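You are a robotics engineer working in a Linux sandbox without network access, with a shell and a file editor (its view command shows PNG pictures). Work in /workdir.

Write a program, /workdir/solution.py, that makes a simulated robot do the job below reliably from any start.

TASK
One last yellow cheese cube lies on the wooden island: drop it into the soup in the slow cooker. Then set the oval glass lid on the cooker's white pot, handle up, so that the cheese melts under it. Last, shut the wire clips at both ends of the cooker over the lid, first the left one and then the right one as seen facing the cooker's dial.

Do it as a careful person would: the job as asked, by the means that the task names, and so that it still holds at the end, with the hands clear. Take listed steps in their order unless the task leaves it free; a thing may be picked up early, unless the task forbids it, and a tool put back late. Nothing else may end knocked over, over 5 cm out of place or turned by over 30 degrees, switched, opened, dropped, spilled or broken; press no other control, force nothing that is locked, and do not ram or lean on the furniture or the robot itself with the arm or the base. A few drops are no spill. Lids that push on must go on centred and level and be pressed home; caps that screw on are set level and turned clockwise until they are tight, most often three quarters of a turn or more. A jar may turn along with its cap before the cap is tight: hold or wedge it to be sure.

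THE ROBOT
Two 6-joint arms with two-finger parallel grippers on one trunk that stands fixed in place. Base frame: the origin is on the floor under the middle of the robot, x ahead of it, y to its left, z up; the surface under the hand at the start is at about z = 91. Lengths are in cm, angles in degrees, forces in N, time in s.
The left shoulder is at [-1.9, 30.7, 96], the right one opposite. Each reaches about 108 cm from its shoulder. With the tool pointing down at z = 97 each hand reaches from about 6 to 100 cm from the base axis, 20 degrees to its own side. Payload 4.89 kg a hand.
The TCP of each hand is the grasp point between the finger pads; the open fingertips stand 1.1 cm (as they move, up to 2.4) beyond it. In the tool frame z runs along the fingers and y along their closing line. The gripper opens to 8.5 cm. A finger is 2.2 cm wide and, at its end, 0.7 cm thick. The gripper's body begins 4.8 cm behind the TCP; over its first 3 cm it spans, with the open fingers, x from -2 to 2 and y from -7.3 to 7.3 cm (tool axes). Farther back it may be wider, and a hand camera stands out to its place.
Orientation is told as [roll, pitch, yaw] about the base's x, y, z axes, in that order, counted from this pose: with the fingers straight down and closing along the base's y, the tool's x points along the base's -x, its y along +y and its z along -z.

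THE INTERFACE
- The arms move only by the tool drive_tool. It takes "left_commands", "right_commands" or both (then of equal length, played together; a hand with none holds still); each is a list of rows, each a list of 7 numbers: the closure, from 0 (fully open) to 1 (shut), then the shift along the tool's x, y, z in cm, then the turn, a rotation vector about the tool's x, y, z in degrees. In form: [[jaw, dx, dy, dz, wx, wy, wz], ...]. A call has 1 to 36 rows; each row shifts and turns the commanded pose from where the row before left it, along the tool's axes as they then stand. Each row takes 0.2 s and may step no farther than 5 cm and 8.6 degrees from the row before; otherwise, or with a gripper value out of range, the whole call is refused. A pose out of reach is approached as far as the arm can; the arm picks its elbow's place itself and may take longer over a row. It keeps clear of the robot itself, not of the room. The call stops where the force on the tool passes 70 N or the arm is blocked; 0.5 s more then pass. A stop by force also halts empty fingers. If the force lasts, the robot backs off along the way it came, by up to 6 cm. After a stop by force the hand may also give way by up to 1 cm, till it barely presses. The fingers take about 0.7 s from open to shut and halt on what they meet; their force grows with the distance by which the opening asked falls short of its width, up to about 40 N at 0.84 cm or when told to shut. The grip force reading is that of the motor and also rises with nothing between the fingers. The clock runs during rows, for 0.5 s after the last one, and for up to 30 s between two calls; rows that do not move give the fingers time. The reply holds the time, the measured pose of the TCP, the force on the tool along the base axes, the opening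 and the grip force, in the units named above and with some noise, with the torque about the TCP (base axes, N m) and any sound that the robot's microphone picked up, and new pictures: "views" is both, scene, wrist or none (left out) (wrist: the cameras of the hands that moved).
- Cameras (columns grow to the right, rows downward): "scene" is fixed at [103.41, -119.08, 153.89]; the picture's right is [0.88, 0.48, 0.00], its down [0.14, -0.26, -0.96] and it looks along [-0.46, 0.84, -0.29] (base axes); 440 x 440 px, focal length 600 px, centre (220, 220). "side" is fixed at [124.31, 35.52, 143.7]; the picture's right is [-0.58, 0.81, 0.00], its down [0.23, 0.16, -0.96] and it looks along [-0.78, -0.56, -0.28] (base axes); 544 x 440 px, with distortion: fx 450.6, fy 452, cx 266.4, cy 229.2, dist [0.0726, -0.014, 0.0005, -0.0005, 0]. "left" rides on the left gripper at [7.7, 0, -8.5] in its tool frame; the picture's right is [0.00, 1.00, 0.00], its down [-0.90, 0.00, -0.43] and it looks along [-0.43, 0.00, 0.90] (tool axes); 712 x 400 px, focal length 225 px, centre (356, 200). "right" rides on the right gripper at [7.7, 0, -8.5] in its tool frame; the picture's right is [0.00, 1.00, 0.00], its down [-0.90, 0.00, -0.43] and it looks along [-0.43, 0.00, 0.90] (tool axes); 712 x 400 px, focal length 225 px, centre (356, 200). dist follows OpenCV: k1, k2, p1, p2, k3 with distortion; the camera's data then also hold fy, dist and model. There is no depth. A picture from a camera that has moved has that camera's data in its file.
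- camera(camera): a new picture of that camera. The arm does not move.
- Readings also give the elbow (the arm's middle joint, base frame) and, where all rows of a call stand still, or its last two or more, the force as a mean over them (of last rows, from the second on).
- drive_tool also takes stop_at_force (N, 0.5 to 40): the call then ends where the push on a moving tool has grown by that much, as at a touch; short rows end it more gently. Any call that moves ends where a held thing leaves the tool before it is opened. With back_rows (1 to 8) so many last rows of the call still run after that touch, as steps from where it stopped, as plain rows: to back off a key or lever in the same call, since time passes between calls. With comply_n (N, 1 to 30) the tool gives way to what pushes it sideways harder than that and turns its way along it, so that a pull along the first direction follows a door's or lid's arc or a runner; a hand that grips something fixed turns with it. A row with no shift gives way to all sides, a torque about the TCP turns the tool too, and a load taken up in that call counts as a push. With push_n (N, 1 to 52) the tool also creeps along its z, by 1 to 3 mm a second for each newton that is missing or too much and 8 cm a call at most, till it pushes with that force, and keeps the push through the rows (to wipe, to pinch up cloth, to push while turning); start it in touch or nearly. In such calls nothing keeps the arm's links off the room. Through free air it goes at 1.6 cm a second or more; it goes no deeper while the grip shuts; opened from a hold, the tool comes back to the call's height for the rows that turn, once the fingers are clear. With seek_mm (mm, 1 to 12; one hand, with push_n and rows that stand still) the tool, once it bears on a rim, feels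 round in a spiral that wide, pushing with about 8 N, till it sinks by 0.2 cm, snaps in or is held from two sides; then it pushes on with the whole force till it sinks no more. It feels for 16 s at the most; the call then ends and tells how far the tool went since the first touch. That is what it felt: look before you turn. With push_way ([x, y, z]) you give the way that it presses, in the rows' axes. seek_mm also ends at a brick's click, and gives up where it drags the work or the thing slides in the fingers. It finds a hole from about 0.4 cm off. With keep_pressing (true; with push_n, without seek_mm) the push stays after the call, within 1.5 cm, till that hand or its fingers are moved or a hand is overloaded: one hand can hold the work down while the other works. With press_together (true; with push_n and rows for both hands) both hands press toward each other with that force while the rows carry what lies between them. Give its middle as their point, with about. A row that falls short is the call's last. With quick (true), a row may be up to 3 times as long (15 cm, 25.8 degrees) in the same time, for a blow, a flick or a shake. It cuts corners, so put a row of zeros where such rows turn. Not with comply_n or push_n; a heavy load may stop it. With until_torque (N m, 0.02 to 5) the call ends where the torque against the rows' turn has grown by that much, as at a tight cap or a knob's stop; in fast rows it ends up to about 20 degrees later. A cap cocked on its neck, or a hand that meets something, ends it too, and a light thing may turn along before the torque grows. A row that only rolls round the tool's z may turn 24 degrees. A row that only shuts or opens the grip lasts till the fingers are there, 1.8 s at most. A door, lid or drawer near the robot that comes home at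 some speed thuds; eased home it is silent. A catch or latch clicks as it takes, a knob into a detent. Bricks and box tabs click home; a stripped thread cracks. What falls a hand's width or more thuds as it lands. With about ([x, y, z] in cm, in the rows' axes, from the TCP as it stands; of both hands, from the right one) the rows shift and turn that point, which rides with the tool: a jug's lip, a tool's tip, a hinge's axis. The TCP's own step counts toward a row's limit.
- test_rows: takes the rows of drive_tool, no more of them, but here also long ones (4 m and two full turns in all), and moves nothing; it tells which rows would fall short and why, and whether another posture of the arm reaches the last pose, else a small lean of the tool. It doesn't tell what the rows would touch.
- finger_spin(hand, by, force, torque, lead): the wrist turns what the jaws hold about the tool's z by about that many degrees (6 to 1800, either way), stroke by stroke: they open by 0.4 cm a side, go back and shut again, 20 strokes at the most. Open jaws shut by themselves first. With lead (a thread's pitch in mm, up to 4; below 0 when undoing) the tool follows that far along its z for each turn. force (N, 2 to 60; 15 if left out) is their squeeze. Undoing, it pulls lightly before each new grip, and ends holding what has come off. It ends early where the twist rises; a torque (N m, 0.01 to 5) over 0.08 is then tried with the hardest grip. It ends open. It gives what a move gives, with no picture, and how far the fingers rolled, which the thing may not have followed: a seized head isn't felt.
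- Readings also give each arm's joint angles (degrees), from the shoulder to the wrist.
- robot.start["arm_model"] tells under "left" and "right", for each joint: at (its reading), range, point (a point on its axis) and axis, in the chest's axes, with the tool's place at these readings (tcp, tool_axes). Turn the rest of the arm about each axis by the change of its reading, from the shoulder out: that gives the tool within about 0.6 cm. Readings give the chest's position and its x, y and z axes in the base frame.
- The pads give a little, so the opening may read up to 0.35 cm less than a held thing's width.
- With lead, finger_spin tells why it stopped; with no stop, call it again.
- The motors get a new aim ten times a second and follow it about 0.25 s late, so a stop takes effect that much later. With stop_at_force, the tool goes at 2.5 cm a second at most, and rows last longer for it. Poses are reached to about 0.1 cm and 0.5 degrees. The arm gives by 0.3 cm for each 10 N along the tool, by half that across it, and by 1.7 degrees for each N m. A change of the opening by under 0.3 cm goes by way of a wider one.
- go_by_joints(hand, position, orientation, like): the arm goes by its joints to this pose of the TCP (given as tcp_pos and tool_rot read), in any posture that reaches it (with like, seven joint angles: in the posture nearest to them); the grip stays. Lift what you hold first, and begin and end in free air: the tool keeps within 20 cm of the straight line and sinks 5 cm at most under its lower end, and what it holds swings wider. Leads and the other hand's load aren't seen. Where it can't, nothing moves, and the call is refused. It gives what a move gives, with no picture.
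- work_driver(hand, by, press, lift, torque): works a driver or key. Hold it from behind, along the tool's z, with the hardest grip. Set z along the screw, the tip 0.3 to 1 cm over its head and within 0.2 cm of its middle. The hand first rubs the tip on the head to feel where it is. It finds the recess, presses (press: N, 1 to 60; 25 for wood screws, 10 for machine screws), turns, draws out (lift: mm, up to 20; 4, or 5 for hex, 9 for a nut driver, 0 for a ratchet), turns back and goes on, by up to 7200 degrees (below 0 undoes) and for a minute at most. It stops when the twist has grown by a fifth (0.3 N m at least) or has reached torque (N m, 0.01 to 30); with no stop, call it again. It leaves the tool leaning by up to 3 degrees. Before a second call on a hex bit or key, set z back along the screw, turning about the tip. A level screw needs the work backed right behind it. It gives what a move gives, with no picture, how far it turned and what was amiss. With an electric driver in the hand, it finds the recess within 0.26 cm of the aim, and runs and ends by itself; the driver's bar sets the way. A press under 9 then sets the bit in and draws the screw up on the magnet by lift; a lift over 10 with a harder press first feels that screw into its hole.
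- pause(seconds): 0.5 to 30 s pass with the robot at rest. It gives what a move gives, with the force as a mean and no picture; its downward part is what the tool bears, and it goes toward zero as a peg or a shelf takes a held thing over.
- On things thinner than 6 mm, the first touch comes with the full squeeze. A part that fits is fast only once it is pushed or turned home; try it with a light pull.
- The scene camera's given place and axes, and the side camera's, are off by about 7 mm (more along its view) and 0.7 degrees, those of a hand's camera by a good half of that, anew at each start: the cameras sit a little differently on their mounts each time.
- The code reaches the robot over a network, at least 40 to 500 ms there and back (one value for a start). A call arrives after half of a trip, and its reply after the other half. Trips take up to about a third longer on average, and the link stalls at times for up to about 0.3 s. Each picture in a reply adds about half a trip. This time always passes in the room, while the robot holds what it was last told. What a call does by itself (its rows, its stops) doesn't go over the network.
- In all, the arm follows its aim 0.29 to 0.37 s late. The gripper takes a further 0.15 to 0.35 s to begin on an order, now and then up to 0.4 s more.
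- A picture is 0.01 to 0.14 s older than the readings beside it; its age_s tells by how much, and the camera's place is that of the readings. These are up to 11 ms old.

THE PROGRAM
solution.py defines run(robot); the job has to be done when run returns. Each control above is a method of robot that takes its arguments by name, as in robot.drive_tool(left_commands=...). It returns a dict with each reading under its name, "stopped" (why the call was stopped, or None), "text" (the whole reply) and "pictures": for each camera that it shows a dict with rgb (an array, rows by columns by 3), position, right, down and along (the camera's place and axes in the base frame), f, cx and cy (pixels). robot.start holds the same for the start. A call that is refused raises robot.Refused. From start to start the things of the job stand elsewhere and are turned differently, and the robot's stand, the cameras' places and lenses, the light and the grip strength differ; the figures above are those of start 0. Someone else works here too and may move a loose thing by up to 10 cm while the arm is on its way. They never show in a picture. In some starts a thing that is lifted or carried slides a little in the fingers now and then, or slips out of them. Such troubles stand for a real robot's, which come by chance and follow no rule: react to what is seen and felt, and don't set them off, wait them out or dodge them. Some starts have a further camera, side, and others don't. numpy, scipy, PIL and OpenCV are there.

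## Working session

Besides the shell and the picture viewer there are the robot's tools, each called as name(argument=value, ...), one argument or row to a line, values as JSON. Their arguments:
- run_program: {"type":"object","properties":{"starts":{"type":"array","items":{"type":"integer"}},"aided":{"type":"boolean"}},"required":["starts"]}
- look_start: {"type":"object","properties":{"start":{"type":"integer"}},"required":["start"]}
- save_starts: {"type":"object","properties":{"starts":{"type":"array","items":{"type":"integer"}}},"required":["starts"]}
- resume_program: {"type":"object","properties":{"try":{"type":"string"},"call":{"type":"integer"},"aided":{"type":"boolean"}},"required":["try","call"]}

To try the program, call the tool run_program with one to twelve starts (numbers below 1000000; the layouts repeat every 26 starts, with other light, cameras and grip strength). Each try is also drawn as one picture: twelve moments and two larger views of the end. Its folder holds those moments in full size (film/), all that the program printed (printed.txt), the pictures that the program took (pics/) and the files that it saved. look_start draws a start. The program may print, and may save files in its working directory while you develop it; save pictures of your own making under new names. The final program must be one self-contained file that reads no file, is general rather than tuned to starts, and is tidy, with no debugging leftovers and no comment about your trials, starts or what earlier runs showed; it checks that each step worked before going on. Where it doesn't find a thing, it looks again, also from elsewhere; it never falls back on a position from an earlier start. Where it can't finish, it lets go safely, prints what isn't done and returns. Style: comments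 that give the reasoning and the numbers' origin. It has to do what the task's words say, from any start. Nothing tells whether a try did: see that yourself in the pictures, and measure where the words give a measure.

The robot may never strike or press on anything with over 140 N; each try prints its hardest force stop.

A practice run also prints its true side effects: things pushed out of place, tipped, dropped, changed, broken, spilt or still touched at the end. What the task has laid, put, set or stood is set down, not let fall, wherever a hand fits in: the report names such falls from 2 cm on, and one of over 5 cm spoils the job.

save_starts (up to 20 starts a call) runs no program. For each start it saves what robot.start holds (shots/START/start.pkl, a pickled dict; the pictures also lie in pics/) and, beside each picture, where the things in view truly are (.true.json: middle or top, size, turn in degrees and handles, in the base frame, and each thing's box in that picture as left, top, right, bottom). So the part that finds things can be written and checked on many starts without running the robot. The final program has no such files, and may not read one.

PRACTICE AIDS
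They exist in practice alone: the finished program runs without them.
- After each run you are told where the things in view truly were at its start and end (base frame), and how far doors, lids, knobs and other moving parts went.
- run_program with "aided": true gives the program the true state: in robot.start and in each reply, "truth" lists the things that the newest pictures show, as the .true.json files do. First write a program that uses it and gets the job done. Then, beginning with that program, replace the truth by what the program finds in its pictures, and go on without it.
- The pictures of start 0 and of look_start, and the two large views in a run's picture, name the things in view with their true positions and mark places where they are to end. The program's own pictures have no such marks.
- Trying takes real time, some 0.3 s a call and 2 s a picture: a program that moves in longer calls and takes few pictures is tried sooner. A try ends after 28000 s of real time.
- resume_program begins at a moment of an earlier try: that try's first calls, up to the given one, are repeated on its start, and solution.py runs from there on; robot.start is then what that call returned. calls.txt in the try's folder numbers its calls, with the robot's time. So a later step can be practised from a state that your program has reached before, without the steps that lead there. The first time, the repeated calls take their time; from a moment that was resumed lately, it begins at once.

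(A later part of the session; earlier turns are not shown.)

run_program(
  starts=[105,106,108,109,111,113,115,116,117,118,119],
  aided=true,
)

```text
start 105: the program ran to its end; ended at 187 s after 88 calls; force stops 0; side effects: none; picture: runs/019_start105/film.png
truly, at the start (base frame, cm): cheese cube middle [47.6, -19.8, 91.8], turned -67.0 degrees; stoneware crock middle [70.0, -10.0, 105.5], turned -104.0 degrees; glass lid middle [32.0, 7.0, 94.8], turned -90.0 degrees; crock rim top [70.0, -10.0, 111.8], turned -104.0 degrees; left lid clip middle [74.8, 11.6, 111.1], turned to 16.0 degrees (shut 90.0, open 16.0); right lid clip middle [63.7, -31.2, 111.1], turned to 16.0 degrees (shut 90.0, open 16.0); carrot piece middle [60.5, -16.8, 109.6], turned -104.0 degrees; beef crumble middle [60.3, -15.6, 109.3], turned -104.0 degrees; beef crumble middle [61.7, -17.4, 109.6], turned -104.0 degrees; potato chunk middle [60.3, -12.3, 109.3], turned -104.0 degrees; beef crumble middle [60.3, -10.7, 109.6], turned -104.0 degrees; beef crumble middle [62.8, -18.2, 109.9], turned -104.0 degrees; beef crumble middle [61.4, -5.5, 109.4], turned -104.0 degrees; beef crumble middle [63.8, -19.8, 109.9], turned -104.0 degrees; melting cheese piece middle [60.3, -7.2, 109.3], turned -104.0 degrees; potato chunk middle [62.7, -12.8, 109.3], turned -104.0 degrees
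truly, at the end (base frame, cm): cheese cube middle [76.1, -7.7, 100.1], turned 66.0 degrees; stoneware crock middle [70.0, -10.0, 105.5], turned -104.0 degrees; glass lid middle [70.0, -10.0, 115.5], turned -104.0 degrees; crock rim top [70.0, -10.0, 111.8], turned -104.0 degrees; left lid clip middle [74.1, 8.4, 113.8], turned to 90.0 degrees (shut 90.0, open 16.0); right lid clip middle [64.5, -28.1, 113.8], turned to 90.0 degrees (shut 90.0, open 16.0)
truly, parts that move: left lid clip turns from 90 (shut) to 16 (open) degrees: 16 at the start, 16 to 90 on the way, 90 at the end; right lid clip turns from 90 (shut) to 16 (open) degrees: 16 at the start, 16 to 90 on the way, 90 at the end; heat dial turns from 0 (shut) to 180 (open) degrees: 60 at the start, 60 to 60 on the way, 60 at the end
Done: cheese in the soup.
Done: lid on the pot.
Done: left clip shut.
Done: right clip shut.

start 106: the program ran to its end; ended at 192 s after 103 calls; force stops 0; side effects: none; picture: runs/019_start106/film.png
truly, at the start (base frame, cm): cheese cube middle [45.6, -13.0, 91.8], turned -106.0 degrees; stoneware crock middle [70.0, -10.0, 105.5], turned -104.0 degrees; glass lid middle [31.3, 3.0, 94.8], turned 0.0 degrees; crock rim top [70.0, -10.0, 111.8], turned -104.0 degrees; left lid clip middle [74.8, 11.6, 111.1], turned to 16.0 degrees (shut 90.0, open 16.0); right lid clip middle [63.7, -31.2, 111.1], turned to 16.0 degrees (shut 90.0, open 16.0); potato chunk middle [60.3, -12.3, 109.3], turned -104.0 degrees; beef crumble middle [60.3, -10.7, 109.6], turned -104.0 degrees; beef crumble middle [61.7, -17.4, 109.6], turned -104.0 degrees; beef crumble middle [62.8, -18.2, 109.9], turned -104.0 degrees; melting cheese piece middle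 [60.3, -7.2, 109.3], turned -104.0 degrees; beef crumble middle [62.2, -9.8, 109.8], turned -104.0 degrees; potato chunk middle [62.7, -12.8, 109.3], turned -104.0 degrees; beef crumble middle [63.8, -19.8, 109.9], turned -104.0 degrees; celery piece middle [61.4, -7.1, 109.4], turned -104.0 degrees; potato chunk middle [61.1, -10.9, 107.2], turned -104.0 degrees
truly, at the end (base frame, cm): cheese cube middle [75.9, -7.2, 100.1], turned 66.0 degrees; stoneware crock middle [70.0, -10.0, 105.5], turned -104.0 degrees; glass lid middle [70.0, -10.0, 115.5], turned -104.0 degrees; crock rim top [70.0, -10.0, 111.8], turned -104.0 degrees; left lid clip middle [74.1, 8.4, 113.8], turned to 90.0 degrees (shut 90.0, open 16.0); right lid clip middle [64.5, -28.1, 113.8], turned to 90.0 degrees (shut 90.0, open 16.0)
truly, parts that move: left lid clip turns from 90 (shut) to 16 (open) degrees: 16 at the start, 16 to 90 on the way, 90 at the end; right lid clip turns from 90 (shut) to 16 (open) degrees: 16 at the start, 16 to 90 on the way, 90 at the end; heat dial turns from 0 (shut) to 180 (open) degrees: 60 at the start, 60 to 60 on the way, 60 at the end
Done: cheese in the soup.
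Done: lid on the pot.
Done: left clip shut.
Done: right clip shut.

start 108: the program ran to its end; ended at 184 s after 87 calls; force stops 0; side effects: none; picture: runs/019_start108/film.png
truly, at the start (base frame, cm): cheese cube middle [27.4, -20.8, 91.8], turned 120.0 degrees; stoneware crock middle [70.0, -10.0, 105.5], turned -104.0 degrees; glass lid middle [32.0, 7.0, 94.8], turned -90.0 degrees; crock rim top [70.0, -10.0, 111.8], turned -104.0 degrees; left lid clip middle [74.8, 11.6, 111.1], turned to 16.0 degrees (shut 90.0, open 16.0); right lid clip middle [63.7, -31.2, 111.1], turned to 16.0 degrees (shut 90.0, open 16.0); carrot piece middle [60.5, -16.8, 109.6], turned -104.0 degrees; beef crumble middle [60.3, -15.6, 109.3], turned -104.0 degrees; beef crumble middle [61.7, -17.4, 109.6], turned -104.0 degrees; potato chunk middle [60.3, -12.3, 109.3], turned -104.0 degrees; beef crumble middle [60.3, -10.7, 109.6], turned -104.0 degrees; beef crumble middle [62.8, -18.2, 109.9], turned -104.0 degrees; melting cheese piece middle [61.7, -4.0, 109.4], turned -104.0 degrees; beef crumble middle [63.8, -19.8, 109.9], turned -104.0 degrees; beef crumble middle [61.4, -5.5, 109.4], turned -104.0 degrees; potato chunk middle [61.2, -16.4, 106.8], turned -104.0 degrees
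truly, at the end (base frame, cm): cheese cube middle [75.7, -7.2, 100.1], turned 54.0 degrees; stoneware crock middle [70.0, -10.0, 105.5], turned -104.0 degrees; glass lid middle [70.2, -10.0, 115.5], turned -104.0 degrees; crock rim top [70.0, -10.0, 111.8], turned -104.0 degrees; left lid clip middle [74.1, 8.4, 113.8], turned to 90.0 degrees (shut 90.0, open 16.0); right lid clip middle [64.5, -28.1, 113.8], turned to 90.0 degrees (shut 90.0, open 16.0)
truly, parts that move: left lid clip turns from 90 (shut) to 16 (open) degrees: 16 at the start, 16 to 90 on the way, 90 at the end; right lid clip turns from 90 (shut) to 16 (open) degrees: 16 at the start, 16 to 90 on the way, 90 at the end; heat dial turns from 0 (shut) to 180 (open) degrees: 60 at the start, 60 to 60 on the way, 60 at the end
Done: cheese in the soup.
Done: lid on the pot.
Done: left clip shut.
Done: right clip shut.

start 109: the program ran to its end; ended at 200 s after 84 calls; force stops 0; side effects: none; picture: runs/019_start109/film.png
truly, at the start (base frame, cm): cheese cube middle [45.3, -19.5, 91.8], turned -166.0 degrees; stoneware crock middle [70.0, -10.0, 105.5], turned -104.0 degrees; glass lid middle [33.5, 5.7, 94.8], turned 85.0 degrees; crock rim top [70.0, -10.0, 111.8], turned -104.0 degrees; left lid clip middle [74.8, 11.6, 111.1], turned to 16.0 degrees (shut 90.0, open 16.0); right lid clip middle [63.7, -31.2, 111.1], turned to 16.0 degrees (shut 90.0, open 16.0); melting cheese piece middle [60.3, -7.2, 109.3], turned -104.0 degrees; beef crumble middle [61.7, -17.4, 109.6], turned -104.0 degrees; beef crumble middle [61.4, -5.5, 109.4], turned -104.0 degrees; potato chunk middle [60.3, -12.3, 109.3], turned -104.0 degrees; beef crumble middle [60.3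, -10.7, 109.6], turned -104.0 degrees; celery piece middle [61.4, -7.1, 109.4], turned -104.0 degrees; beef crumble middle [62.8, -18.2, 109.9], turned -104.0 degrees; potato chunk middle [63.3, -5.2, 109.7], turned -104.0 degrees; potato chunk middle [65.1, -1.5, 109.5], turned -104.0 degrees; beef crumble middle [63.8, -19.8, 109.9], turned -104.0 degrees
truly, at the end (base frame, cm): cheese cube middle [76.0, -7.4, 100.1], turned 58.0 degrees; stoneware crock middle [70.0, -10.0, 105.5], turned -104.0 degrees; glass lid middle [69.9, -10.1, 115.5], turned -104.0 degrees; crock rim top [70.0, -10.0, 111.8], turned -104.0 degrees; left lid clip middle [74.1, 8.4, 113.8], turned to 90.0 degrees (shut 90.0, open 16.0); right lid clip middle [64.5, -28.1, 113.8], turned to 90.0 degrees (shut 90.0, open 16.0)
truly, parts that move: left lid clip turns from 90 (shut) to 16 (open) degrees: 16 at the start, 16 to 90 on the way, 90 at the end; right lid clip turns from 90 (shut) to 16 (open) degrees: 16 at the start, 16 to 90 on the way, 90 at the end; heat dial turns from 0 (shut) to 180 (open) degrees: 60 at the start, 60 to 60 on the way, 60 at the end
Done: cheese in the soup.
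Done: lid on the pot.
Done: left clip shut.
Done: right clip shut.

start 111: the program ran to its end; ended at 174 s after 80 calls; force stops 0; side effects: none; picture: runs/019_start111/film.png
truly, at the start (base frame, cm): cheese cube middle [36.0, -19.2, 91.8], turned -87.0 degrees; stoneware crock middle [80.0, 0.0, 105.5], turned -104.0 degrees; glass lid middle [37.9, 7.8, 94.8], turned -85.0 degrees; crock rim top [80.0, 0.0, 111.8], turned -104.0 degrees; left lid clip middle [84.8, 21.6, 111.1], turned to 16.0 degrees (shut 90.0, open 16.0); right lid clip middle [73.7, -21.2, 111.1], turned to 16.0 degrees (shut 90.0, open 16.0)
truly, at the end (base frame, cm): cheese cube middle [86.1, 2.1, 100.1], turned 65.0 degrees; stoneware crock middle [80.0, 0.0, 105.5], turned -104.0 degrees; glass lid middle [80.1, 0.1, 115.5], turned -104.0 degrees; crock rim top [80.0, 0.0, 111.8], turned -104.0 degrees; left lid clip middle [84.1, 18.4, 113.8], turned to 90.0 degrees (shut 90.0, open 16.0); right lid clip middle [74.5, -18.1, 113.8], turned to 90.0 degrees (shut 90.0, open 16.0)
truly, parts that move: left lid clip turns from 90 (shut) to 16 (open) degrees: 16 at the start, 16 to 90 on the way, 90 at the end; right lid clip turns from 90 (shut) to 16 (open) degrees: 16 at the start, 16 to 90 on the way, 90 at the end; heat dial turns from 0 (shut) to 180 (open) degrees: 60 at the start, 60 to 60 on the way, 60 at the end
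Done: cheese in the soup.
Done: lid on the pot.
Done: left clip shut.
Done: right clip shut.

start 113: the program ran to its end; ended at 173 s after 84 calls; force stops 0; side effects: none; picture: runs/019_start113/film.png
truly, at the start (base frame, cm): cheese cube middle [45.5, -17.3, 91.8], turned -170.0 degrees; stoneware crock middle [80.0, 0.0, 105.5], turned -104.0 degrees; glass lid middle [40.7, 12.3, 94.8], turned -84.0 degrees; crock rim top [80.0, 0.0, 111.8], turned -104.0 degrees; left lid clip middle [84.8, 21.6, 111.1], turned to 16.0 degrees (shut 90.0, open 16.0); right lid clip middle [73.7, -21.2, 111.1], turned to 16.0 degrees (shut 90.0, open 16.0); melting cheese piece middle [70.3, 2.8, 109.3], turned -104.0 degrees; beef crumble middle [71.4, 4.5, 109.4], turned -104.0 degrees; carrot piece middle [70.5, -6.8, 109.6], turned -104.0 degrees; beef crumble middle [70.3, -5.6, 109.3], turned -104.0 degrees
truly, at the end (base frame, cm): cheese cube middle [85.5, 2.2, 100.1], turned 55.0 degrees; stoneware crock middle [80.0, 0.0, 105.5], turned -104.0 degrees; glass lid middle [80.1, -0.1, 115.5], turned -104.0 degrees; crock rim top [80.0, 0.0, 111.8], turned -104.0 degrees; left lid clip middle [84.1, 18.4, 113.8], turned to 90.0 degrees (shut 90.0, open 16.0); right lid clip middle [74.5, -18.1, 113.8], turned to 90.0 degrees (shut 90.0, open 16.0)
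truly, parts that move: left lid clip turns from 90 (shut) to 16 (open) degrees: 16 at the start, 16 to 90 on the way, 90 at the end; right lid clip turns from 90 (shut) to 16 (open) degrees: 16 at the start, 16 to 90 on the way, 90 at the end; heat dial turns from 0 (shut) to 180 (open) degrees: 60 at the start, 60 to 60 on the way, 60 at the end
Done: cheese in the soup.
Done: lid on the pot.
Done: left clip shut.
Done: right clip shut.

start 115: the program ran to its end; ended at 186 s after 85 calls; force stops 0; side effects: none; picture: runs/019_start115/film.png
truly, at the start (base frame, cm): cheese cube middle [51.7, -54.1, 91.8], turned -113.0 degrees; stoneware crock middle [90.0, -30.0, 105.5], turned -104.0 degrees; glass lid middle [48.2, -11.5, 94.8], turned -83.0 degrees; crock rim top [90.0, -30.0, 111.8], turned -104.0 degrees; left lid clip middle [94.8, -8.4, 111.1], turned to 16.0 degrees (shut 90.0, open 16.0); right lid clip middle [83.7, -51.2, 111.1], turned to 16.0 degrees (shut 90.0, open 16.0)
truly, at the end (base frame, cm): cheese cube middle [96.5, -27.4, 100.1], turned 67.0 degrees; stoneware crock middle [90.0, -30.0, 105.5], turned -104.0 degrees; glass lid middle [90.0, -30.0, 115.5], turned -104.0 degrees; crock rim top [90.0, -30.0, 111.8], turned -104.0 degrees; left lid clip middle [94.0, -11.6, 113.8], turned to 90.0 degrees (shut 90.0, open 16.0); right lid clip middle [84.5, -48.1, 113.8], turned to 90.0 degrees (shut 90.0, open 16.0)
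truly, parts that move: left lid clip turns from 90 (shut) to 16 (open) degrees: 16 at the start, 16 to 90 on the way, 90 at the end; right lid clip turns from 90 (shut) to 16 (open) degrees: 16 at the start, 16 to 90 on the way, 90 at the end; heat dial turns from 0 (shut) to 180 (open) degrees: 60 at the start, 60 to 60 on the way, 60 at the end
Done: cheese in the soup.
Done: lid on the pot.
Done: left clip shut.
Done: right clip shut.

start 116: the program ran to its end; ended at 210 s after 107 calls; force stops 0; side effects: none; picture: runs/019_start116/film.png
truly, at the start (base frame, cm): cheese cube middle [48.7, -36.5, 91.8], turned -85.0 degrees; stoneware crock middle [80.0, -30.0, 105.5], turned -104.0 degrees; glass lid middle [39.4, -14.0, 94.8], turned 94.0 degrees; crock rim top [80.0, -30.0, 111.8], turned -104.0 degrees; left lid clip middle [84.8, -8.4, 111.1], turned to 16.0 degrees (shut 90.0, open 16.0); right lid clip middle [73.7, -51.2, 111.1], turned to 16.0 degrees (shut 90.0, open 16.0); potato chunk middle [70.3, -32.3, 109.3], turned -104.0 degrees; beef crumble middle [70.3, -30.7, 109.6], turned -104.0 degrees; beef crumble middle [72.8, -38.2, 109.9], turned -104.0 degrees; beef crumble middle [73.8, -39.8, 109.9], turned -104.0 degrees; beef crumble middle [72.2, -29.8, 109.8], turned -104.0 degrees; potato chunk middle [72.7, -32.8, 109.3], turned -104.0 degrees; potato chunk middle [71.1, -30.9, 107.2], turned -104.0 degrees; potato chunk middle [73.6, -35.8, 109.4], turned -104.0 degrees; celery piece middle [71.4, -27.1, 109.4], turned -104.0 degrees; melting cheese piece middle [73.2, -29.0, 109.5], turned -104.0 degrees
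truly, at the end (base frame, cm): cheese cube middle [86.3, -27.6, 100.1], turned 64.0 degrees; stoneware crock middle [80.0, -30.0, 105.5], turned -104.0 degrees; glass lid middle [80.1, -30.1, 115.5], turned -104.0 degrees; crock rim top [80.0, -30.0, 111.8], turned -104.0 degrees; left lid clip middle [84.0, -11.6, 113.8], turned to 90.0 degrees (shut 90.0, open 16.0); right lid clip middle [74.5, -48.1, 113.8], turned to 90.0 degrees (shut 90.0, open 16.0)
truly, parts that move: left lid clip turns from 90 (shut) to 16 (open) degrees: 16 at the start, 16 to 90 on the way, 90 at the end; right lid clip turns from 90 (shut) to 16 (open) degrees: 16 at the start, 16 to 90 on the way, 90 at the end; heat dial turns from 0 (shut) to 180 (open) degrees: 60 at the start, 60 to 60 on the way, 60 at the end
Done: cheese in the soup.
Done: lid on the pot.
Done: left clip shut.
Done: right clip shut.

start 117: the program ran to its end; ended at 190 s after 92 calls; force stops 0; side effects: none; picture: runs/019_start117/film.png
truly, at the start (base frame, cm): cheese cube middle [45.9, -41.7, 91.8], turned -14.0 degrees; stoneware crock middle [90.0, -30.0, 105.5], turned -104.0 degrees; glass lid middle [47.9, -19.8, 94.8], turned 0.0 degrees; crock rim top [90.0, -30.0, 111.8], turned -104.0 degrees; left lid clip middle [94.8, -8.4, 111.1], turned to 16.0 degrees (shut 90.0, open 16.0); right lid clip middle [83.7, -51.2, 111.1], turned to 16.0 degrees (shut 90.0, open 16.0)
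truly, at the end (base frame, cm): cheese cube middle [96.0, -27.4, 100.1], turned 64.0 degrees; stoneware crock middle [90.0, -30.0, 105.5], turned -104.0 degrees; glass lid middle [90.0, -29.9, 115.5], turned -104.0 degrees; crock rim top [90.0, -30.0, 111.8], turned -104.0 degrees; left lid clip middle [94.1, -11.6, 113.8], turned to 90.0 degrees (shut 90.0, open 16.0); right lid clip middle [84.5, -48.1, 113.8], turned to 90.0 degrees (shut 90.0, open 16.0)
truly, parts that move: left lid clip turns from 90 (shut) to 16 (open) degrees: 16 at the start, 16 to 90 on the way, 90 at the end; right lid clip turns from 90 (shut) to 16 (open) degrees: 16 at the start, 16 to 90 on the way, 90 at the end; heat dial turns from 0 (shut) to 180 (open) degrees: 60 at the start, 60 to 60 on the way, 60 at the end
Done: cheese in the soup.
Done: lid on the pot.
Done: left clip shut.
Done: right clip shut.

start 118: the program ran to its end; ended at 162 s after 83 calls; force stops 0; side effects: none; picture: runs/019_start118/film.png
truly, at the start (base frame, cm): cheese cube middle [28.3, -19.7, 91.8], turned -105.0 degrees; stoneware crock middle [70.0, -10.0, 105.5], turned -104.0 degrees; glass lid middle [32.1, 2.8, 94.8], turned 94.0 degrees; crock rim top [70.0, -10.0, 111.8], turned -104.0 degrees; left lid clip middle [74.8, 11.6, 111.1], turned to 16.0 degrees (shut 90.0, open 16.0); right lid clip middle [63.7, -31.2, 111.1], turned to 16.0 degrees (shut 90.0, open 16.0); potato chunk middle [60.3, -12.3, 109.3], turned -104.0 degrees; beef crumble middle [60.3, -10.7, 109.6], turned -104.0 degrees; beef crumble middle [61.7, -17.4, 109.6], turned -104.0 degrees; beef crumble middle [61.4, -5.5, 109.4], turned -104.0 degrees; beef crumble middle [62.8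, -18.2, 109.9], turned -104.0 degrees; potato chunk middle [63.3, -5.2, 109.7], turned -104.0 degrees; beef crumble middle [62.2, -9.8, 109.8], turned -104.0 degrees; potato chunk middle [65.1, -1.5, 109.5], turned -104.0 degrees; potato chunk middle [62.7, -12.8, 109.3], turned -104.0 degrees; beef crumble middle [63.8, -19.8, 109.9], turned -104.0 degrees
truly, at the end (base frame, cm): cheese cube middle [76.0, -7.2, 100.1], turned 66.0 degrees; stoneware crock middle [70.0, -10.0, 105.5], turned -104.0 degrees; glass lid middle [70.0, -10.0, 115.5], turned -104.0 degrees; crock rim top [70.0, -10.0, 111.8], turned -104.0 degrees; left lid clip middle [74.1, 8.4, 113.8], turned to 90.0 degrees (shut 90.0, open 16.0); right lid clip middle [64.5, -28.1, 113.8], turned to 90.0 degrees (shut 90.0, open 16.0)
truly, parts that move: left lid clip turns from 90 (shut) to 16 (open) degrees: 16 at the start, 16 to 90 on the way, 90 at the end; right lid clip turns from 90 (shut) to 16 (open) degrees: 16 at the start, 16 to 90 on the way, 90 at the end; heat dial turns from 0 (shut) to 180 (open) degrees: 60 at the start, 60 to 60 on the way, 60 at the end
Done: cheese in the soup.
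Done: lid on the pot.
Done: left clip shut.
Done: right clip shut.

start 119: the program ran to its end; ended at 193 s after 80 calls; force stops 0; side effects: none; picture: runs/019_start119/film.png
truly, at the start (base frame, cm): cheese cube middle [51.8, -7.8, 91.8], turned 80.0 degrees; stoneware crock middle [80.0, 0.0, 105.5], turned -104.0 degrees; glass lid middle [41.1, 16.4, 94.8], turned 74.0 degrees; crock rim top [80.0, 0.0, 111.8], turned -104.0 degrees; left lid clip middle [84.8, 21.6, 111.1], turned to 16.0 degrees (shut 90.0, open 16.0); right lid clip middle [73.7, -21.2, 111.1], turned to 16.0 degrees (shut 90.0, open 16.0); carrot piece middle [70.5, -6.8, 109.6], turned -104.0 degrees; beef crumble middle [70.3, -5.6, 109.3], turned -104.0 degrees; potato chunk middle [70.3, -2.3, 109.3], turned -104.0 degrees; beef crumble middle [71.7, -7.4, 109.6], turned -104.0 degrees; beef crumble middle [70.3, -0.7, 109.6], turned -104.0 degrees; melting cheese piece middle [70.3, 2.8, 109.3], turned -104.0 degrees; beef crumble middle [72.8, -8.2, 109.9], turned -104.0 degrees; beef crumble middle [71.4, 4.5, 109.4], turned -104.0 degrees; celery piece middle [71.4, 2.9, 109.4], turned -104.0 degrees; beef crumble middle [73.8, -9.8, 109.9], turned -104.0 degrees
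truly, at the end (base frame, cm): cheese cube middle [85.8, 2.5, 100.1], turned 61.0 degrees; stoneware crock middle [80.0, 0.0, 105.5], turned -104.0 degrees; glass lid middle [79.9, -0.1, 115.5], turned -104.0 degrees; crock rim top [80.0, 0.0, 111.8], turned -104.0 degrees; left lid clip middle [84.1, 18.4, 113.8], turned to 90.0 degrees (shut 90.0, open 16.0); right lid clip middle [74.5, -18.1, 113.8], turned to 90.0 degrees (shut 90.0, open 16.0)
truly, parts that move: left lid clip turns from 90 (shut) to 16 (open) degrees: 16 at the start, 16 to 90 on the way, 90 at the end; right lid clip turns from 90 (shut) to 16 (open) degrees: 16 at the start, 16 to 90 on the way, 90 at the end; heat dial turns from 0 (shut) to 180 (open) degrees: 60 at the start, 60 to 60 on the way, 60 at the end
Done: cheese in the soup.
Done: lid on the pot.
Done: left clip shut.
Done: right clip shut.
```

```bash
cd /workdir && cat > dev/odd.py <<'E'
import sys,glob,re
# prints what is unusual in traces
for d in sorted(glob.glob('runs/'+sys.argv[1])):
    try: T=open(d+'/trace.txt').read().split('\n')
    except FileNotFoundError: continue
    out=[]; seen=set(); info=[]
    for l in T:
        m=re.search(r'(confirm|track|FIND) (\w+) (True|False)? ?\(([-\d.]+) ([-\d.]+) ([-\d.]+) y([-\d.]+) t([\d.]+)\) q([\d.]+) e([-\d]+)(?: TRUE\(([-\d.]+) ([-\d.]+) ([-\d.]+) y([-\d]+))?',l)
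        if m:
            k,n,ok=m.group(1,2,3); q=float(m.group(9)); bad=ok=='False' or q<.68 or (k=='FIND' and n in seen); seen.add(n)
            if m.group(11):
                e=max(abs(float(m.group(4+i))-float(m.group(11+i))) for i in range(3)); bad|=e>.33
            if bad: out.append(l)
        elif 'catches' in l: info.append(l.split()[-1])
        elif 'reach_for' in l: info.append(' '.join(l.split()[2:])); 
        elif 'feel_down' in l: info.append('fd'+re.search(r'\[.*?\]',l).group(0))
        elif 'inspect' in l:
            if 'False' in l: out.append(l)
        elif 'holds' in l:
            if 'False' in l and 'Done' not in l and float(l.split()[3])>.2 : out.append(l)
        elif 'STOP' in l:
            if not ("'stop_at_force': 5}" in l or "'stop_at_force': 8}" in l): out.append(l)
        elif 'heard' in l:
            if 'click' not in l: out.append(l)
        elif l and 'end' not in l: out.append(l)
    print(d[5:],'; '.join(info)); [print('     ',l[:190]) for l in out]
E
python3 dev/odd.py '019*'
```

```text
019_start105 cube right tilt 0 True; lid right tilt 10 False; lid right tilt 10 True; fd[0.02 0.05 0.06]; 0.16
       74.7 #12 confirm lid False (31.98 6.92 90.99 y-90.1 t0.0) q0.91 e44 TRUE(35.4 14.3 91.05 y-91 t0)
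       76.7 #13 FIND lid (35.31 14.21 90.99 y-90.6 t0.0) q0.94 e37 TRUE(35.4 14.3 91.05 y-91 t0)
019_start106 cube right tilt 0 True; lid right tilt 10 True; fd[ 0.07 -0.05  0.17]; 0.35; lid right tilt 15 True; 0.10
      137.1 STRAIGHTENED
019_start108 cube right tilt 0 True; lid right tilt 10 False; lid right tilt 10 True; fd[ 0.12 -0.    0.08]; 0.28
       71.9 #12 confirm lid False (32.03 6.94 91.00 y-90.1 t0.0) q0.91 e44 TRUE(36.4 11.5 91.05 y-89 t0)
       74.0 #13 FIND lid (36.43 11.47 91.00 y-89.0 t0.0) q0.92 e39 TRUE(36.4 11.5 91.05 y-89 t0)
019_start109 cube right tilt 0 True; lid right tilt 10 True; fd[ 0.06 -0.06  0.15]; 0.07
019_start111 cube left tilt 0 True; lid left tilt 25 True; fd[-0.05  0.02  0.14]; 0.11
019_start113 cube left tilt 0 True; lid left tilt 25 True; fd[-0.01 -0.1   0.13]; 0.11
019_start115 cube right tilt 0 True; lid right tilt 25 True; fd[-0.01  0.02  0.12]; 0.14
019_start116 cube right tilt 0 True; lid right tilt 10 False; lid right tilt 10 True; fd[0.05 0.04 0.1 ]; 0.32; lid right tilt 15 True; 0.27
       70.0 #12 confirm lid False (39.44 -14.07 90.99 y94.4 t0.0) q0.92 e45 TRUE(39.6 -6.2 91.05 y95 t0)
       71.7 #13 FIND lid (39.57 -6.33 91.00 y95.3 t0.0) q0.94 e40 TRUE(39.6 -6.2 91.05 y95 t0)
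      133.9 #26 confirm lid True (80.25 -30.08 111.79 y-104.5 t0.4) q0.65 e9 TRUE(80.2 -30.0 111.75 y-104 t0)
      153.2 STRAIGHTENED
019_start117 cube right tilt 0 True; lid right tilt 25 False; lid right tilt 25 True; fd[ 0.08  0.1  -0.07]; 0.11
       78.9 #12 confirm lid False (47.89 -19.87 91.00 y-0.3 t0.0) q0.91 e45 TRUE(52.9 -24.6 91.05 y-1 t0)
       80.7 #13 FIND lid (52.92 -24.68 91.00 y-0.8 t0.0) q0.93 e37 TRUE(52.9 -24.6 91.05 y-1 t0)
019_start118 cube right tilt 0 True; lid right tilt 10 True; fd[0.04 0.01 0.09]; 0.16
019_start119 cube left tilt 0 True; lid left tilt 25 True; fd[-0.06 -0.04 -0.08]; 0.07
       57.8 #10 confirm pot True (80.04 -0.04 111.79 y-104.2 t0.0) q0.67 e8 TRUE(80.0 0.0 111.80 y-104 t0)
```

run_program(
  starts=[120,121,122,123,124,125,127,128,129,112,104],
  aided=true,
)

```text
start 120: the program ran to its end; ended at 179 s after 90 calls; force stops 0; side effects: none; picture: runs/020_start120/film.png
truly, at the start (base frame, cm): cheese cube middle [41.5, -30.6, 91.8], turned -161.0 degrees; stoneware crock middle [70.0, -10.0, 105.5], turned -104.0 degrees; glass lid middle [31.0, 0.1, 94.8], turned 93.0 degrees; crock rim top [70.0, -10.0, 111.8], turned -104.0 degrees; left lid clip middle [74.8, 11.6, 111.1], turned to 16.0 degrees (shut 90.0, open 16.0); right lid clip middle [63.7, -31.2, 111.1], turned to 16.0 degrees (shut 90.0, open 16.0); potato chunk middle [60.3, -12.3, 109.3], turned -104.0 degrees; beef crumble middle [60.3, -10.7, 109.6], turned -104.0 degrees; beef crumble middle [61.7, -17.4, 109.6], turned -104.0 degrees; beef crumble middle [62.8, -18.2, 109.9], turned -104.0 degrees; beef crumble middle [62.2, -9.8, 109.8], turned -104.0 degrees; potato chunk middle [62.7, -12.8, 109.3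], turned -104.0 degrees; beef crumble middle [63.8, -19.8, 109.9], turned -104.0 degrees; potato chunk middle [63.6, -15.8, 109.4], turned -104.0 degrees; carrot piece middle [65.4, -18.2, 109.6], turned -104.0 degrees; beef crumble middle [63.7, -7.7, 109.6], turned -104.0 degrees
truly, at the end (base frame, cm): cheese cube middle [75.7, -7.3, 100.1], turned 59.0 degrees; stoneware crock middle [70.0, -10.0, 105.5], turned -104.0 degrees; glass lid middle [69.9, -10.0, 115.5], turned -104.0 degrees; crock rim top [70.0, -10.0, 111.8], turned -104.0 degrees; left lid clip middle [74.1, 8.4, 113.8], turned to 90.0 degrees (shut 90.0, open 16.0); right lid clip middle [64.5, -28.1, 113.8], turned to 90.0 degrees (shut 90.0, open 16.0)
truly, parts that move: left lid clip turns from 90 (shut) to 16 (open) degrees: 16 at the start, 16 to 90 on the way, 90 at the end; right lid clip turns from 90 (shut) to 16 (open) degrees: 16 at the start, 16 to 90 on the way, 90 at the end; heat dial turns from 0 (shut) to 180 (open) degrees: 60 at the start, 60 to 60 on the way, 60 at the end
Done: cheese in the soup.
Done: lid on the pot.
Done: left clip shut.
Done: right clip shut.

start 121: the program ran to its end; ended at 212 s after 109 calls; force stops 0; side effects: none; picture: runs/020_start121/film.png
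truly, at the start (base frame, cm): cheese cube middle [38.3, -24.0, 91.8], turned 41.0 degrees; stoneware crock middle [80.0, -10.0, 105.5], turned -104.0 degrees; glass lid middle [35.7, 5.4, 94.8], turned -90.0 degrees; crock rim top [80.0, -10.0, 111.8], turned -104.0 degrees; left lid clip middle [84.8, 11.6, 111.1], turned to 16.0 degrees (shut 90.0, open 16.0); right lid clip middle [73.7, -31.2, 111.1], turned to 16.0 degrees (shut 90.0, open 16.0); beef crumble middle [70.3, -10.7, 109.6], turned -104.0 degrees; potato chunk middle [73.3, -5.1, 109.7], turned -104.0 degrees; beef crumble middle [72.2, -9.8, 109.8], turned -104.0 degrees; potato chunk middle [75.1, -1.5, 109.5], turned -104.0 degrees; beef crumble middle [73.7, -7.7, 109.6], turned -104.0 degrees
truly, at the end (base frame, cm): cheese cube middle [86.5, -7.1, 100.1], turned 56.0 degrees; stoneware crock middle [80.0, -10.0, 105.5], turned -104.0 degrees; glass lid middle [80.0, -10.0, 115.5], turned -105.0 degrees; crock rim top [80.0, -10.0, 111.8], turned -104.0 degrees; left lid clip middle [84.1, 8.4, 113.8], turned to 90.0 degrees (shut 90.0, open 16.0); right lid clip middle [74.5, -28.1, 113.8], turned to 90.0 degrees (shut 90.0, open 16.0)
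truly, parts that move: left lid clip turns from 90 (shut) to 16 (open) degrees: 16 at the start, 16 to 90 on the way, 90 at the end; right lid clip turns from 90 (shut) to 16 (open) degrees: 16 at the start, 16 to 90 on the way, 90 at the end; heat dial turns from 0 (shut) to 180 (open) degrees: 60 at the start, 60 to 60 on the way, 60 at the end
Done: cheese in the soup.
Done: lid on the pot.
Done: left clip shut.
Done: right clip shut.

start 122: the program ran to its end; ended at 185 s after 85 calls; force stops 0; side effects: none; picture: runs/020_start122/film.png
truly, at the start (base frame, cm): cheese cube middle [43.8, -10.7, 91.8], turned -7.0 degrees; stoneware crock middle [70.0, -10.0, 105.5], turned -104.0 degrees; glass lid middle [27.6, -0.6, 94.8], turned -93.0 degrees; crock rim top [70.0, -10.0, 111.8], turned -104.0 degrees; left lid clip middle [74.8, 11.6, 111.1], turned to 16.0 degrees (shut 90.0, open 16.0); right lid clip middle [63.7, -31.2, 111.1], turned to 16.0 degrees (shut 90.0, open 16.0); carrot piece middle [60.5, -16.8, 109.6], turned -104.0 degrees; beef crumble middle [61.7, -17.4, 109.6], turned -104.0 degrees; beef crumble middle [62.8, -18.1, 109.9], turned -104.0 degrees; beef crumble middle [63.8, -19.8, 109.9], turned -104.0 degrees; potato chunk middle [60.3, -12.3, 109.3], turned -104.0 degrees; beef crumble middle [60.3, -10.7, 109.6], turned -104.0 degrees; potato chunk middle [63.6, -15.8, 109.4], turned -104.0 degrees; melting cheese piece middle [60.3, -7.2, 109.3], turned -104.0 degrees; beef crumble middle [61.4, -5.5, 109.4], turned -104.0 degrees; potato chunk middle [65.9, -20.4, 109.5], turned -104.0 degrees
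truly, at the end (base frame, cm): cheese cube middle [75.9, -7.1, 100.1], turned 63.0 degrees; stoneware crock middle [70.0, -10.0, 105.5], turned -104.0 degrees; glass lid middle [70.0, -10.0, 115.5], turned -105.0 degrees; crock rim top [70.0, -10.0, 111.8], turned -104.0 degrees; left lid clip middle [74.0, 8.4, 113.8], turned to 90.0 degrees (shut 90.0, open 16.0); right lid clip middle [64.5, -28.1, 113.8], turned to 90.0 degrees (shut 90.0, open 16.0)
truly, parts that move: left lid clip turns from 90 (shut) to 16 (open) degrees: 16 at the start, 16 to 90 on the way, 90 at the end; right lid clip turns from 90 (shut) to 16 (open) degrees: 16 at the start, 16 to 90 on the way, 90 at the end; heat dial turns from 0 (shut) to 180 (open) degrees: 60 at the start, 60 to 60 on the way, 60 at the end
Done: cheese in the soup.
Done: lid on the pot.
Done: left clip shut.
Done: right clip shut.

start 123: the program ran to its end; ended at 194 s after 83 calls; force stops 0; side effects: none; picture: runs/020_start123/film.png
truly, at the start (base frame, cm): cheese cube middle [44.6, -18.2, 91.8], turned -152.0 degrees; stoneware crock middle [70.0, -10.0, 105.5], turned -104.0 degrees; glass lid middle [28.4, 7.6, 94.8], turned 97.0 degrees; crock rim top [70.0, -10.0, 111.8], turned -104.0 degrees; left lid clip middle [74.8, 11.6, 111.1], turned to 16.0 degrees (shut 90.0, open 16.0); right lid clip middle [63.7, -31.2, 111.1], turned to 16.0 degrees (shut 90.0, open 16.0); beef crumble middle [60.3, -15.6, 109.3], turned -104.0 degrees; potato chunk middle [60.3, -12.3, 109.3], turned -104.0 degrees; beef crumble middle [60.3, -10.7, 109.6], turned -104.0 degrees; beef crumble middle [61.7, -17.4, 109.6], turned -104.0 degrees; melting cheese piece middle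 [60.3, -7.2, 109.3], turned -104.0 degrees; beef crumble middle [61.4, -5.5, 109.4], turned -104.0 degrees; beef crumble middle [62.8, -18.2, 109.9], turned -104.0 degrees; beef crumble middle [62.2, -9.8, 109.8], turned -104.0 degrees; potato chunk middle [62.7, -12.8, 109.3], turned -104.0 degrees; celery piece middle [61.4, -7.1, 109.4], turned -104.0 degrees
truly, at the end (base frame, cm): cheese cube middle [75.9, -7.4, 100.1], turned 56.0 degrees; stoneware crock middle [70.0, -10.0, 105.5], turned -104.0 degrees; glass lid middle [70.1, -10.0, 115.5], turned -104.0 degrees; crock rim top [70.0, -10.0, 111.8], turned -104.0 degrees; left lid clip middle [74.1, 8.4, 113.8], turned to 90.0 degrees (shut 90.0, open 16.0); right lid clip middle [64.5, -28.1, 113.8], turned to 90.0 degrees (shut 90.0, open 16.0)
truly, parts that move: left lid clip turns from 90 (shut) to 16 (open) degrees: 16 at the start, 16 to 90 on the way, 90 at the end; right lid clip turns from 90 (shut) to 16 (open) degrees: 16 at the start, 16 to 90 on the way, 90 at the end; heat dial turns from 0 (shut) to 180 (open) degrees: 60 at the start, 60 to 60 on the way, 60 at the end
Done: cheese in the soup.
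Done: lid on the pot.
Done: left clip shut.
Done: right clip shut.

start 124: the program ran to its end; ended at 174 s after 82 calls; force stops 0; side effects: none; picture: runs/020_start124/film.png
truly, at the start (base frame, cm): cheese cube middle [47.0, -34.7, 91.8], turned -101.0 degrees; stoneware crock middle [70.0, -10.0, 105.5], turned -104.0 degrees; glass lid middle [29.5, 1.0, 94.8], turned 93.0 degrees; crock rim top [70.0, -10.0, 111.8], turned -104.0 degrees; left lid clip middle [74.8, 11.6, 111.1], turned to 16.0 degrees (shut 90.0, open 16.0); right lid clip middle [63.7, -31.2, 111.1], turned to 16.0 degrees (shut 90.0, open 16.0); beef crumble middle [61.7, -17.4, 109.6], turned -104.0 degrees; melting cheese piece middle [60.3, -7.2, 109.3], turned -104.0 degrees; beef crumble middle [62.8, -18.1, 109.9], turned -104.0 degrees; beef crumble middle [63.8, -19.8, 109.9], turned -104.0 degrees; celery piece middle [61.4, -7.1, 109.4], turned -104.0 degrees; potato chunk middle [60.3, -12.3, 109.3], turned -104.0 degrees; potato chunk middle [63.3, -5.1, 109.7], turned -104.0 degrees; beef crumble middle [60.3, -10.7, 109.6], turned -104.0 degrees; potato chunk middle [65.1, -1.5, 109.5], turned -104.0 degrees; potato chunk middle [63.6, -15.8, 109.4], turned -104.0 degrees
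truly, at the end (base frame, cm): cheese cube middle [76.0, -7.3, 100.1], turned 65.0 degrees; stoneware crock middle [70.0, -10.0, 105.5], turned -104.0 degrees; glass lid middle [70.1, -10.0, 115.5], turned -105.0 degrees; crock rim top [70.0, -10.0, 111.8], turned -104.0 degrees; left lid clip middle [74.1, 8.4, 113.8], turned to 90.0 degrees (shut 90.0, open 16.0); right lid clip middle [64.5, -28.1, 113.8], turned to 90.0 degrees (shut 90.0, open 16.0)
truly, parts that move: left lid clip turns from 90 (shut) to 16 (open) degrees: 16 at the start, 16 to 90 on the way, 90 at the end; right lid clip turns from 90 (shut) to 16 (open) degrees: 16 at the start, 16 to 90 on the way, 90 at the end; heat dial turns from 0 (shut) to 180 (open) degrees: 60 at the start, 60 to 60 on the way, 60 at the end
Done: cheese in the soup.
Done: lid on the pot.
Done: left clip shut.
Done: right clip shut.

start 125: the program ran to its end; ended at 167 s after 84 calls; force stops 0; side effects: none; picture: runs/020_start125/film.png
truly, at the start (base frame, cm): cheese cube middle [43.5, -24.3, 91.8], turned -152.0 degrees; stoneware crock middle [75.0, -10.0, 105.5], turned -104.0 degrees; glass lid middle [32.1, 2.5, 94.8], turned 92.0 degrees; crock rim top [75.0, -10.0, 111.8], turned -104.0 degrees; left lid clip middle [79.8, 11.6, 111.1], turned to 16.0 degrees (shut 90.0, open 16.0); right lid clip middle [68.7, -31.2, 111.1], turned to 16.0 degrees (shut 90.0, open 16.0); melting cheese piece middle [65.3, -7.2, 109.3], turned -104.0 degrees; beef crumble middle [65.3, -15.6, 109.3], turned -104.0 degrees; celery piece middle [66.4, -7.1, 109.4], turned -104.0 degrees; potato chunk middle [65.3, -12.3, 109.3], turned -104.0 degrees; potato chunk middle [68.3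, -5.2, 109.7], turned -104.0 degrees; beef crumble middle [66.7, -17.4, 109.6], turned -104.0 degrees; potato chunk middle [70.1, -1.5, 109.5], turned -104.0 degrees; beef crumble middle [65.3, -10.7, 109.6], turned -104.0 degrees; beef crumble middle [67.8, -18.2, 109.9], turned -104.0 degrees; beef crumble middle [67.2, -9.8, 109.8], turned -104.0 degrees
truly, at the end (base frame, cm): cheese cube middle [80.6, -7.5, 100.1], turned 58.0 degrees; stoneware crock middle [75.0, -10.0, 105.5], turned -104.0 degrees; glass lid middle [75.0, -10.0, 115.5], turned -104.0 degrees; crock rim top [75.0, -10.0, 111.8], turned -104.0 degrees; left lid clip middle [79.1, 8.4, 113.8], turned to 90.0 degrees (shut 90.0, open 16.0); right lid clip middle [69.5, -28.1, 113.8], turned to 90.0 degrees (shut 90.0, open 16.0)
truly, parts that move: left lid clip turns from 90 (shut) to 16 (open) degrees: 16 at the start, 16 to 90 on the way, 90 at the end; right lid clip turns from 90 (shut) to 16 (open) degrees: 16 at the start, 16 to 90 on the way, 90 at the end; heat dial turns from 0 (shut) to 180 (open) degrees: 60 at the start, 60 to 60 on the way, 60 at the end
Done: cheese in the soup.
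Done: lid on the pot.
Done: left clip shut.
Done: right clip shut.

start 127: the program ran to its end; ended at 204 s after 82 calls; force stops 0; side effects: none; picture: runs/020_start127/film.png
truly, at the start (base frame, cm): cheese cube middle [57.4, -26.0, 91.8], turned -179.0 degrees; stoneware crock middle [90.0, -20.0, 105.5], turned -104.0 degrees; glass lid middle [51.6, -1.2, 94.8], turned -93.0 degrees; crock rim top [90.0, -20.0, 111.8], turned -104.0 degrees; left lid clip middle [94.8, 1.6, 111.1], turned to 16.0 degrees (shut 90.0, open 16.0); right lid clip middle [83.7, -41.2, 111.1], turned to 16.0 degrees (shut 90.0, open 16.0)
truly, at the end (base frame, cm): cheese cube middle [95.2, -17.6, 100.1], turned 60.0 degrees; stoneware crock middle [90.0, -20.0, 105.5], turned -104.0 degrees; glass lid middle [90.0, -20.0, 115.5], turned -105.0 degrees; crock rim top [90.0, -20.0, 111.8], turned -104.0 degrees; left lid clip middle [94.0, -1.6, 113.8], turned to 90.0 degrees (shut 90.0, open 16.0); right lid clip middle [84.5, -38.1, 113.8], turned to 90.0 degrees (shut 90.0, open 16.0)
truly, parts that move: left lid clip turns from 90 (shut) to 16 (open) degrees: 16 at the start, 16 to 90 on the way, 90 at the end; right lid clip turns from 90 (shut) to 16 (open) degrees: 16 at the start, 16 to 90 on the way, 90 at the end; heat dial turns from 0 (shut) to 180 (open) degrees: 60 at the start, 60 to 60 on the way, 60 at the end
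Done: cheese in the soup.
Done: lid on the pot.
Done: left clip shut.
Done: right clip shut.

start 128: the program ran to its end; ended at 256 s after 112 calls; force stops 0; side effects: none; picture: runs/020_start128/film.png
truly, at the start (base frame, cm): cheese cube middle [36.2, -54.4, 91.8], turned 27.0 degrees; stoneware crock middle [80.0, -30.0, 105.5], turned -104.0 degrees; glass lid middle [42.0, -13.0, 94.8], turned -90.0 degrees; crock rim top [80.0, -30.0, 111.8], turned -104.0 degrees; left lid clip middle [84.8, -8.4, 111.1], turned to 16.0 degrees (shut 90.0, open 16.0); right lid clip middle [73.7, -51.2, 111.1], turned to 16.0 degrees (shut 90.0, open 16.0); potato chunk middle [70.3, -32.3, 109.3], turned -104.0 degrees; beef crumble middle [70.3, -30.7, 109.6], turned -104.0 degrees; beef crumble middle [72.8, -38.2, 109.9], turned -104.0 degrees; beef crumble middle [73.8, -39.8, 109.9], turned -104.0 degrees; potato chunk middle [72.7, -32.8, 109.3], turned -104.0 degrees; beef crumble middle [72.2, -29.8, 109.8], turned -104.0 degrees; potato chunk middle [73.6, -35.8, 109.4], turned -104.0 degrees
truly, at the end (base frame, cm): cheese cube middle [86.1, -27.4, 100.1], turned 64.0 degrees; stoneware crock middle [80.0, -30.0, 105.5], turned -104.0 degrees; glass lid middle [80.1, -30.0, 115.5], turned -104.0 degrees; crock rim top [80.0, -30.0, 111.8], turned -104.0 degrees; left lid clip middle [84.0, -11.6, 113.8], turned to 90.0 degrees (shut 90.0, open 16.0); right lid clip middle [74.5, -48.1, 113.8], turned to 90.0 degrees (shut 90.0, open 16.0)
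truly, parts that move: left lid clip turns from 90 (shut) to 16 (open) degrees: 16 at the start, 16 to 90 on the way, 90 at the end; right lid clip turns from 90 (shut) to 16 (open) degrees: 16 at the start, 16 to 90 on the way, 90 at the end; heat dial turns from 0 (shut) to 180 (open) degrees: 60 at the start, 60 to 60 on the way, 60 at the end
Done: cheese in the soup.
Done: lid on the pot.
Done: left clip shut.
Done: right clip shut.

start 129: the program ran to its end; ended at 161 s after 83 calls; force stops 0; side effects: none; picture: runs/020_start129/film.png
truly, at the start (base frame, cm): cheese cube middle [35.9, -25.6, 91.8], turned 74.0 degrees; stoneware crock middle [70.0, -10.0, 105.5], turned -104.0 degrees; glass lid middle [31.7, 3.9, 94.8], turned -86.0 degrees; crock rim top [70.0, -10.0, 111.8], turned -104.0 degrees; left lid clip middle [74.8, 11.6, 111.1], turned to 16.0 degrees (shut 90.0, open 16.0); right lid clip middle [63.7, -31.2, 111.1], turned to 16.0 degrees (shut 90.0, open 16.0); potato chunk middle [60.3, -12.3, 109.3], turned -104.0 degrees; beef crumble middle [61.7, -17.4, 109.6], turned -104.0 degrees; beef crumble middle [60.3, -10.7, 109.6], turned -104.0 degrees; beef crumble middle [62.8, -18.2, 109.9], turned -104.0 degrees; beef crumble middle [63.8, -19.8, 109.9], turned -104.0 degrees; beef crumble middle [62.2, -9.8, 109.8], turned -104.0 degrees; potato chunk middle [62.7, -12.8, 109.3], turned -104.0 degrees; potato chunk middle [63.6, -15.8, 109.4], turned -104.0 degrees; celery piece middle [61.4, -7.1, 109.4], turned -104.0 degrees; beef crumble middle [61.4, -5.5, 109.4], turned -104.0 degrees
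truly, at the end (base frame, cm): cheese cube middle [76.0, -7.1, 100.1], turned 63.0 degrees; stoneware crock middle [70.0, -10.0, 105.5], turned -104.0 degrees; glass lid middle [70.0, -9.8, 115.5], turned -104.0 degrees; crock rim top [70.0, -10.0, 111.8], turned -104.0 degrees; left lid clip middle [74.1, 8.4, 113.8], turned to 90.0 degrees (shut 90.0, open 16.0); right lid clip middle [64.5, -28.1, 113.8], turned to 90.0 degrees (shut 90.0, open 16.0)
truly, parts that move: left lid clip turns from 90 (shut) to 16 (open) degrees: 16 at the start, 16 to 90 on the way, 90 at the end; right lid clip turns from 90 (shut) to 16 (open) degrees: 16 at the start, 16 to 90 on the way, 90 at the end; heat dial turns from 0 (shut) to 180 (open) degrees: 60 at the start, 60 to 60 on the way, 60 at the end
Done: cheese in the soup.
Done: lid on the pot.
Done: left clip shut.
Done: right clip shut.

start 112: the program ran to its end; ended at 271 s after 132 calls; force stops 0; side effects: none; picture: runs/020_start112/film.png
truly, at the start (base frame, cm): cheese cube middle [70.8, -29.0, 91.8], turned -151.0 degrees; stoneware crock middle [95.0, -5.0, 105.5], turned -104.0 degrees; glass lid middle [53.1, 1.6, 94.8], turned 76.0 degrees; crock rim top [95.0, -5.0, 111.8], turned -104.0 degrees; left lid clip middle [99.8, 16.6, 111.1], turned to 16.0 degrees (shut 90.0, open 16.0); right lid clip middle [88.7, -26.2, 111.1], turned to 16.0 degrees (shut 90.0, open 16.0)
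truly, at the end (base frame, cm): cheese cube middle [96.4, -5.5, 100.1], turned 55.0 degrees; stoneware crock middle [95.0, -5.0, 105.5], turned -104.0 degrees; glass lid middle [95.0, -5.0, 115.5], turned -104.0 degrees; crock rim top [95.0, -5.0, 111.8], turned -104.0 degrees; left lid clip middle [99.1, 13.4, 113.8], turned to 90.0 degrees (shut 90.0, open 16.0); right lid clip middle [89.5, -23.1, 113.8], turned to 90.0 degrees (shut 90.0, open 16.0)
truly, parts that move: left lid clip turns from 90 (shut) to 16 (open) degrees: 16 at the start, 16 to 90 on the way, 90 at the end; right lid clip turns from 90 (shut) to 16 (open) degrees: 16 at the start, 16 to 90 on the way, 90 at the end; heat dial turns from 0 (shut) to 180 (open) degrees: 60 at the start, 60 to 60 on the way, 60 at the end
Done: cheese in the soup.
Done: lid on the pot.
Done: left clip shut.
Done: right clip shut.

start 104: the program ran to its end; ended at 163 s after 84 calls; force stops 0; side effects: none; picture: runs/020_start104/film.png
truly, at the start (base frame, cm): cheese cube middle [22.8, -21.9, 91.8], turned -34.0 degrees; stoneware crock middle [70.0, -15.0, 105.5], turned -104.0 degrees; glass lid middle [28.4, 1.9, 94.8], turned 103.0 degrees; crock rim top [70.0, -15.0, 111.8], turned -104.0 degrees; left lid clip middle [74.8, 6.6, 111.1], turned to 16.0 degrees (shut 90.0, open 16.0); right lid clip middle [63.7, -36.2, 111.1], turned to 16.0 degrees (shut 90.0, open 16.0); beef crumble middle [61.7, -22.4, 109.6], turned -104.0 degrees; potato chunk middle [60.3, -17.3, 109.3], turned -104.0 degrees; beef crumble middle [62.8, -23.1, 109.9], turned -104.0 degrees; beef crumble middle [60.3, -15.7, 109.6], turned -104.0 degrees; beef crumble middle [63.8, -24.8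, 109.9], turned -104.0 degrees; potato chunk middle [63.6, -20.8, 109.4], turned -104.0 degrees; potato chunk middle [62.7, -17.8, 109.3], turned -104.0 degrees; beef crumble middle [62.2, -14.8, 109.8], turned -104.0 degrees; carrot piece middle [65.4, -23.2, 109.6], turned -104.0 degrees; beef crumble middle [61.4, -10.5, 109.4], turned -104.0 degrees
truly, at the end (base frame, cm): cheese cube middle [76.3, -12.0, 100.1], turned 64.0 degrees; stoneware crock middle [70.0, -15.0, 105.5], turned -104.0 degrees; glass lid middle [69.9, -15.1, 115.5], turned -105.0 degrees; crock rim top [70.0, -15.0, 111.8], turned -104.0 degrees; left lid clip middle [74.1, 3.4, 113.8], turned to 90.0 degrees (shut 90.0, open 16.0); right lid clip middle [64.5, -33.1, 113.8], turned to 90.0 degrees (shut 90.0, open 16.0)
truly, parts that move: left lid clip turns from 90 (shut) to 16 (open) degrees: 16 at the start, 16 to 90 on the way, 90 at the end; right lid clip turns from 90 (shut) to 16 (open) degrees: 16 at the start, 16 to 90 on the way, 90 at the end; heat dial turns from 0 (shut) to 180 (open) degrees: 60 at the start, 60 to 60 on the way, 60 at the end
Done: cheese in the soup.
Done: lid on the pot.
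Done: left clip shut.
Done: right clip shut.
```

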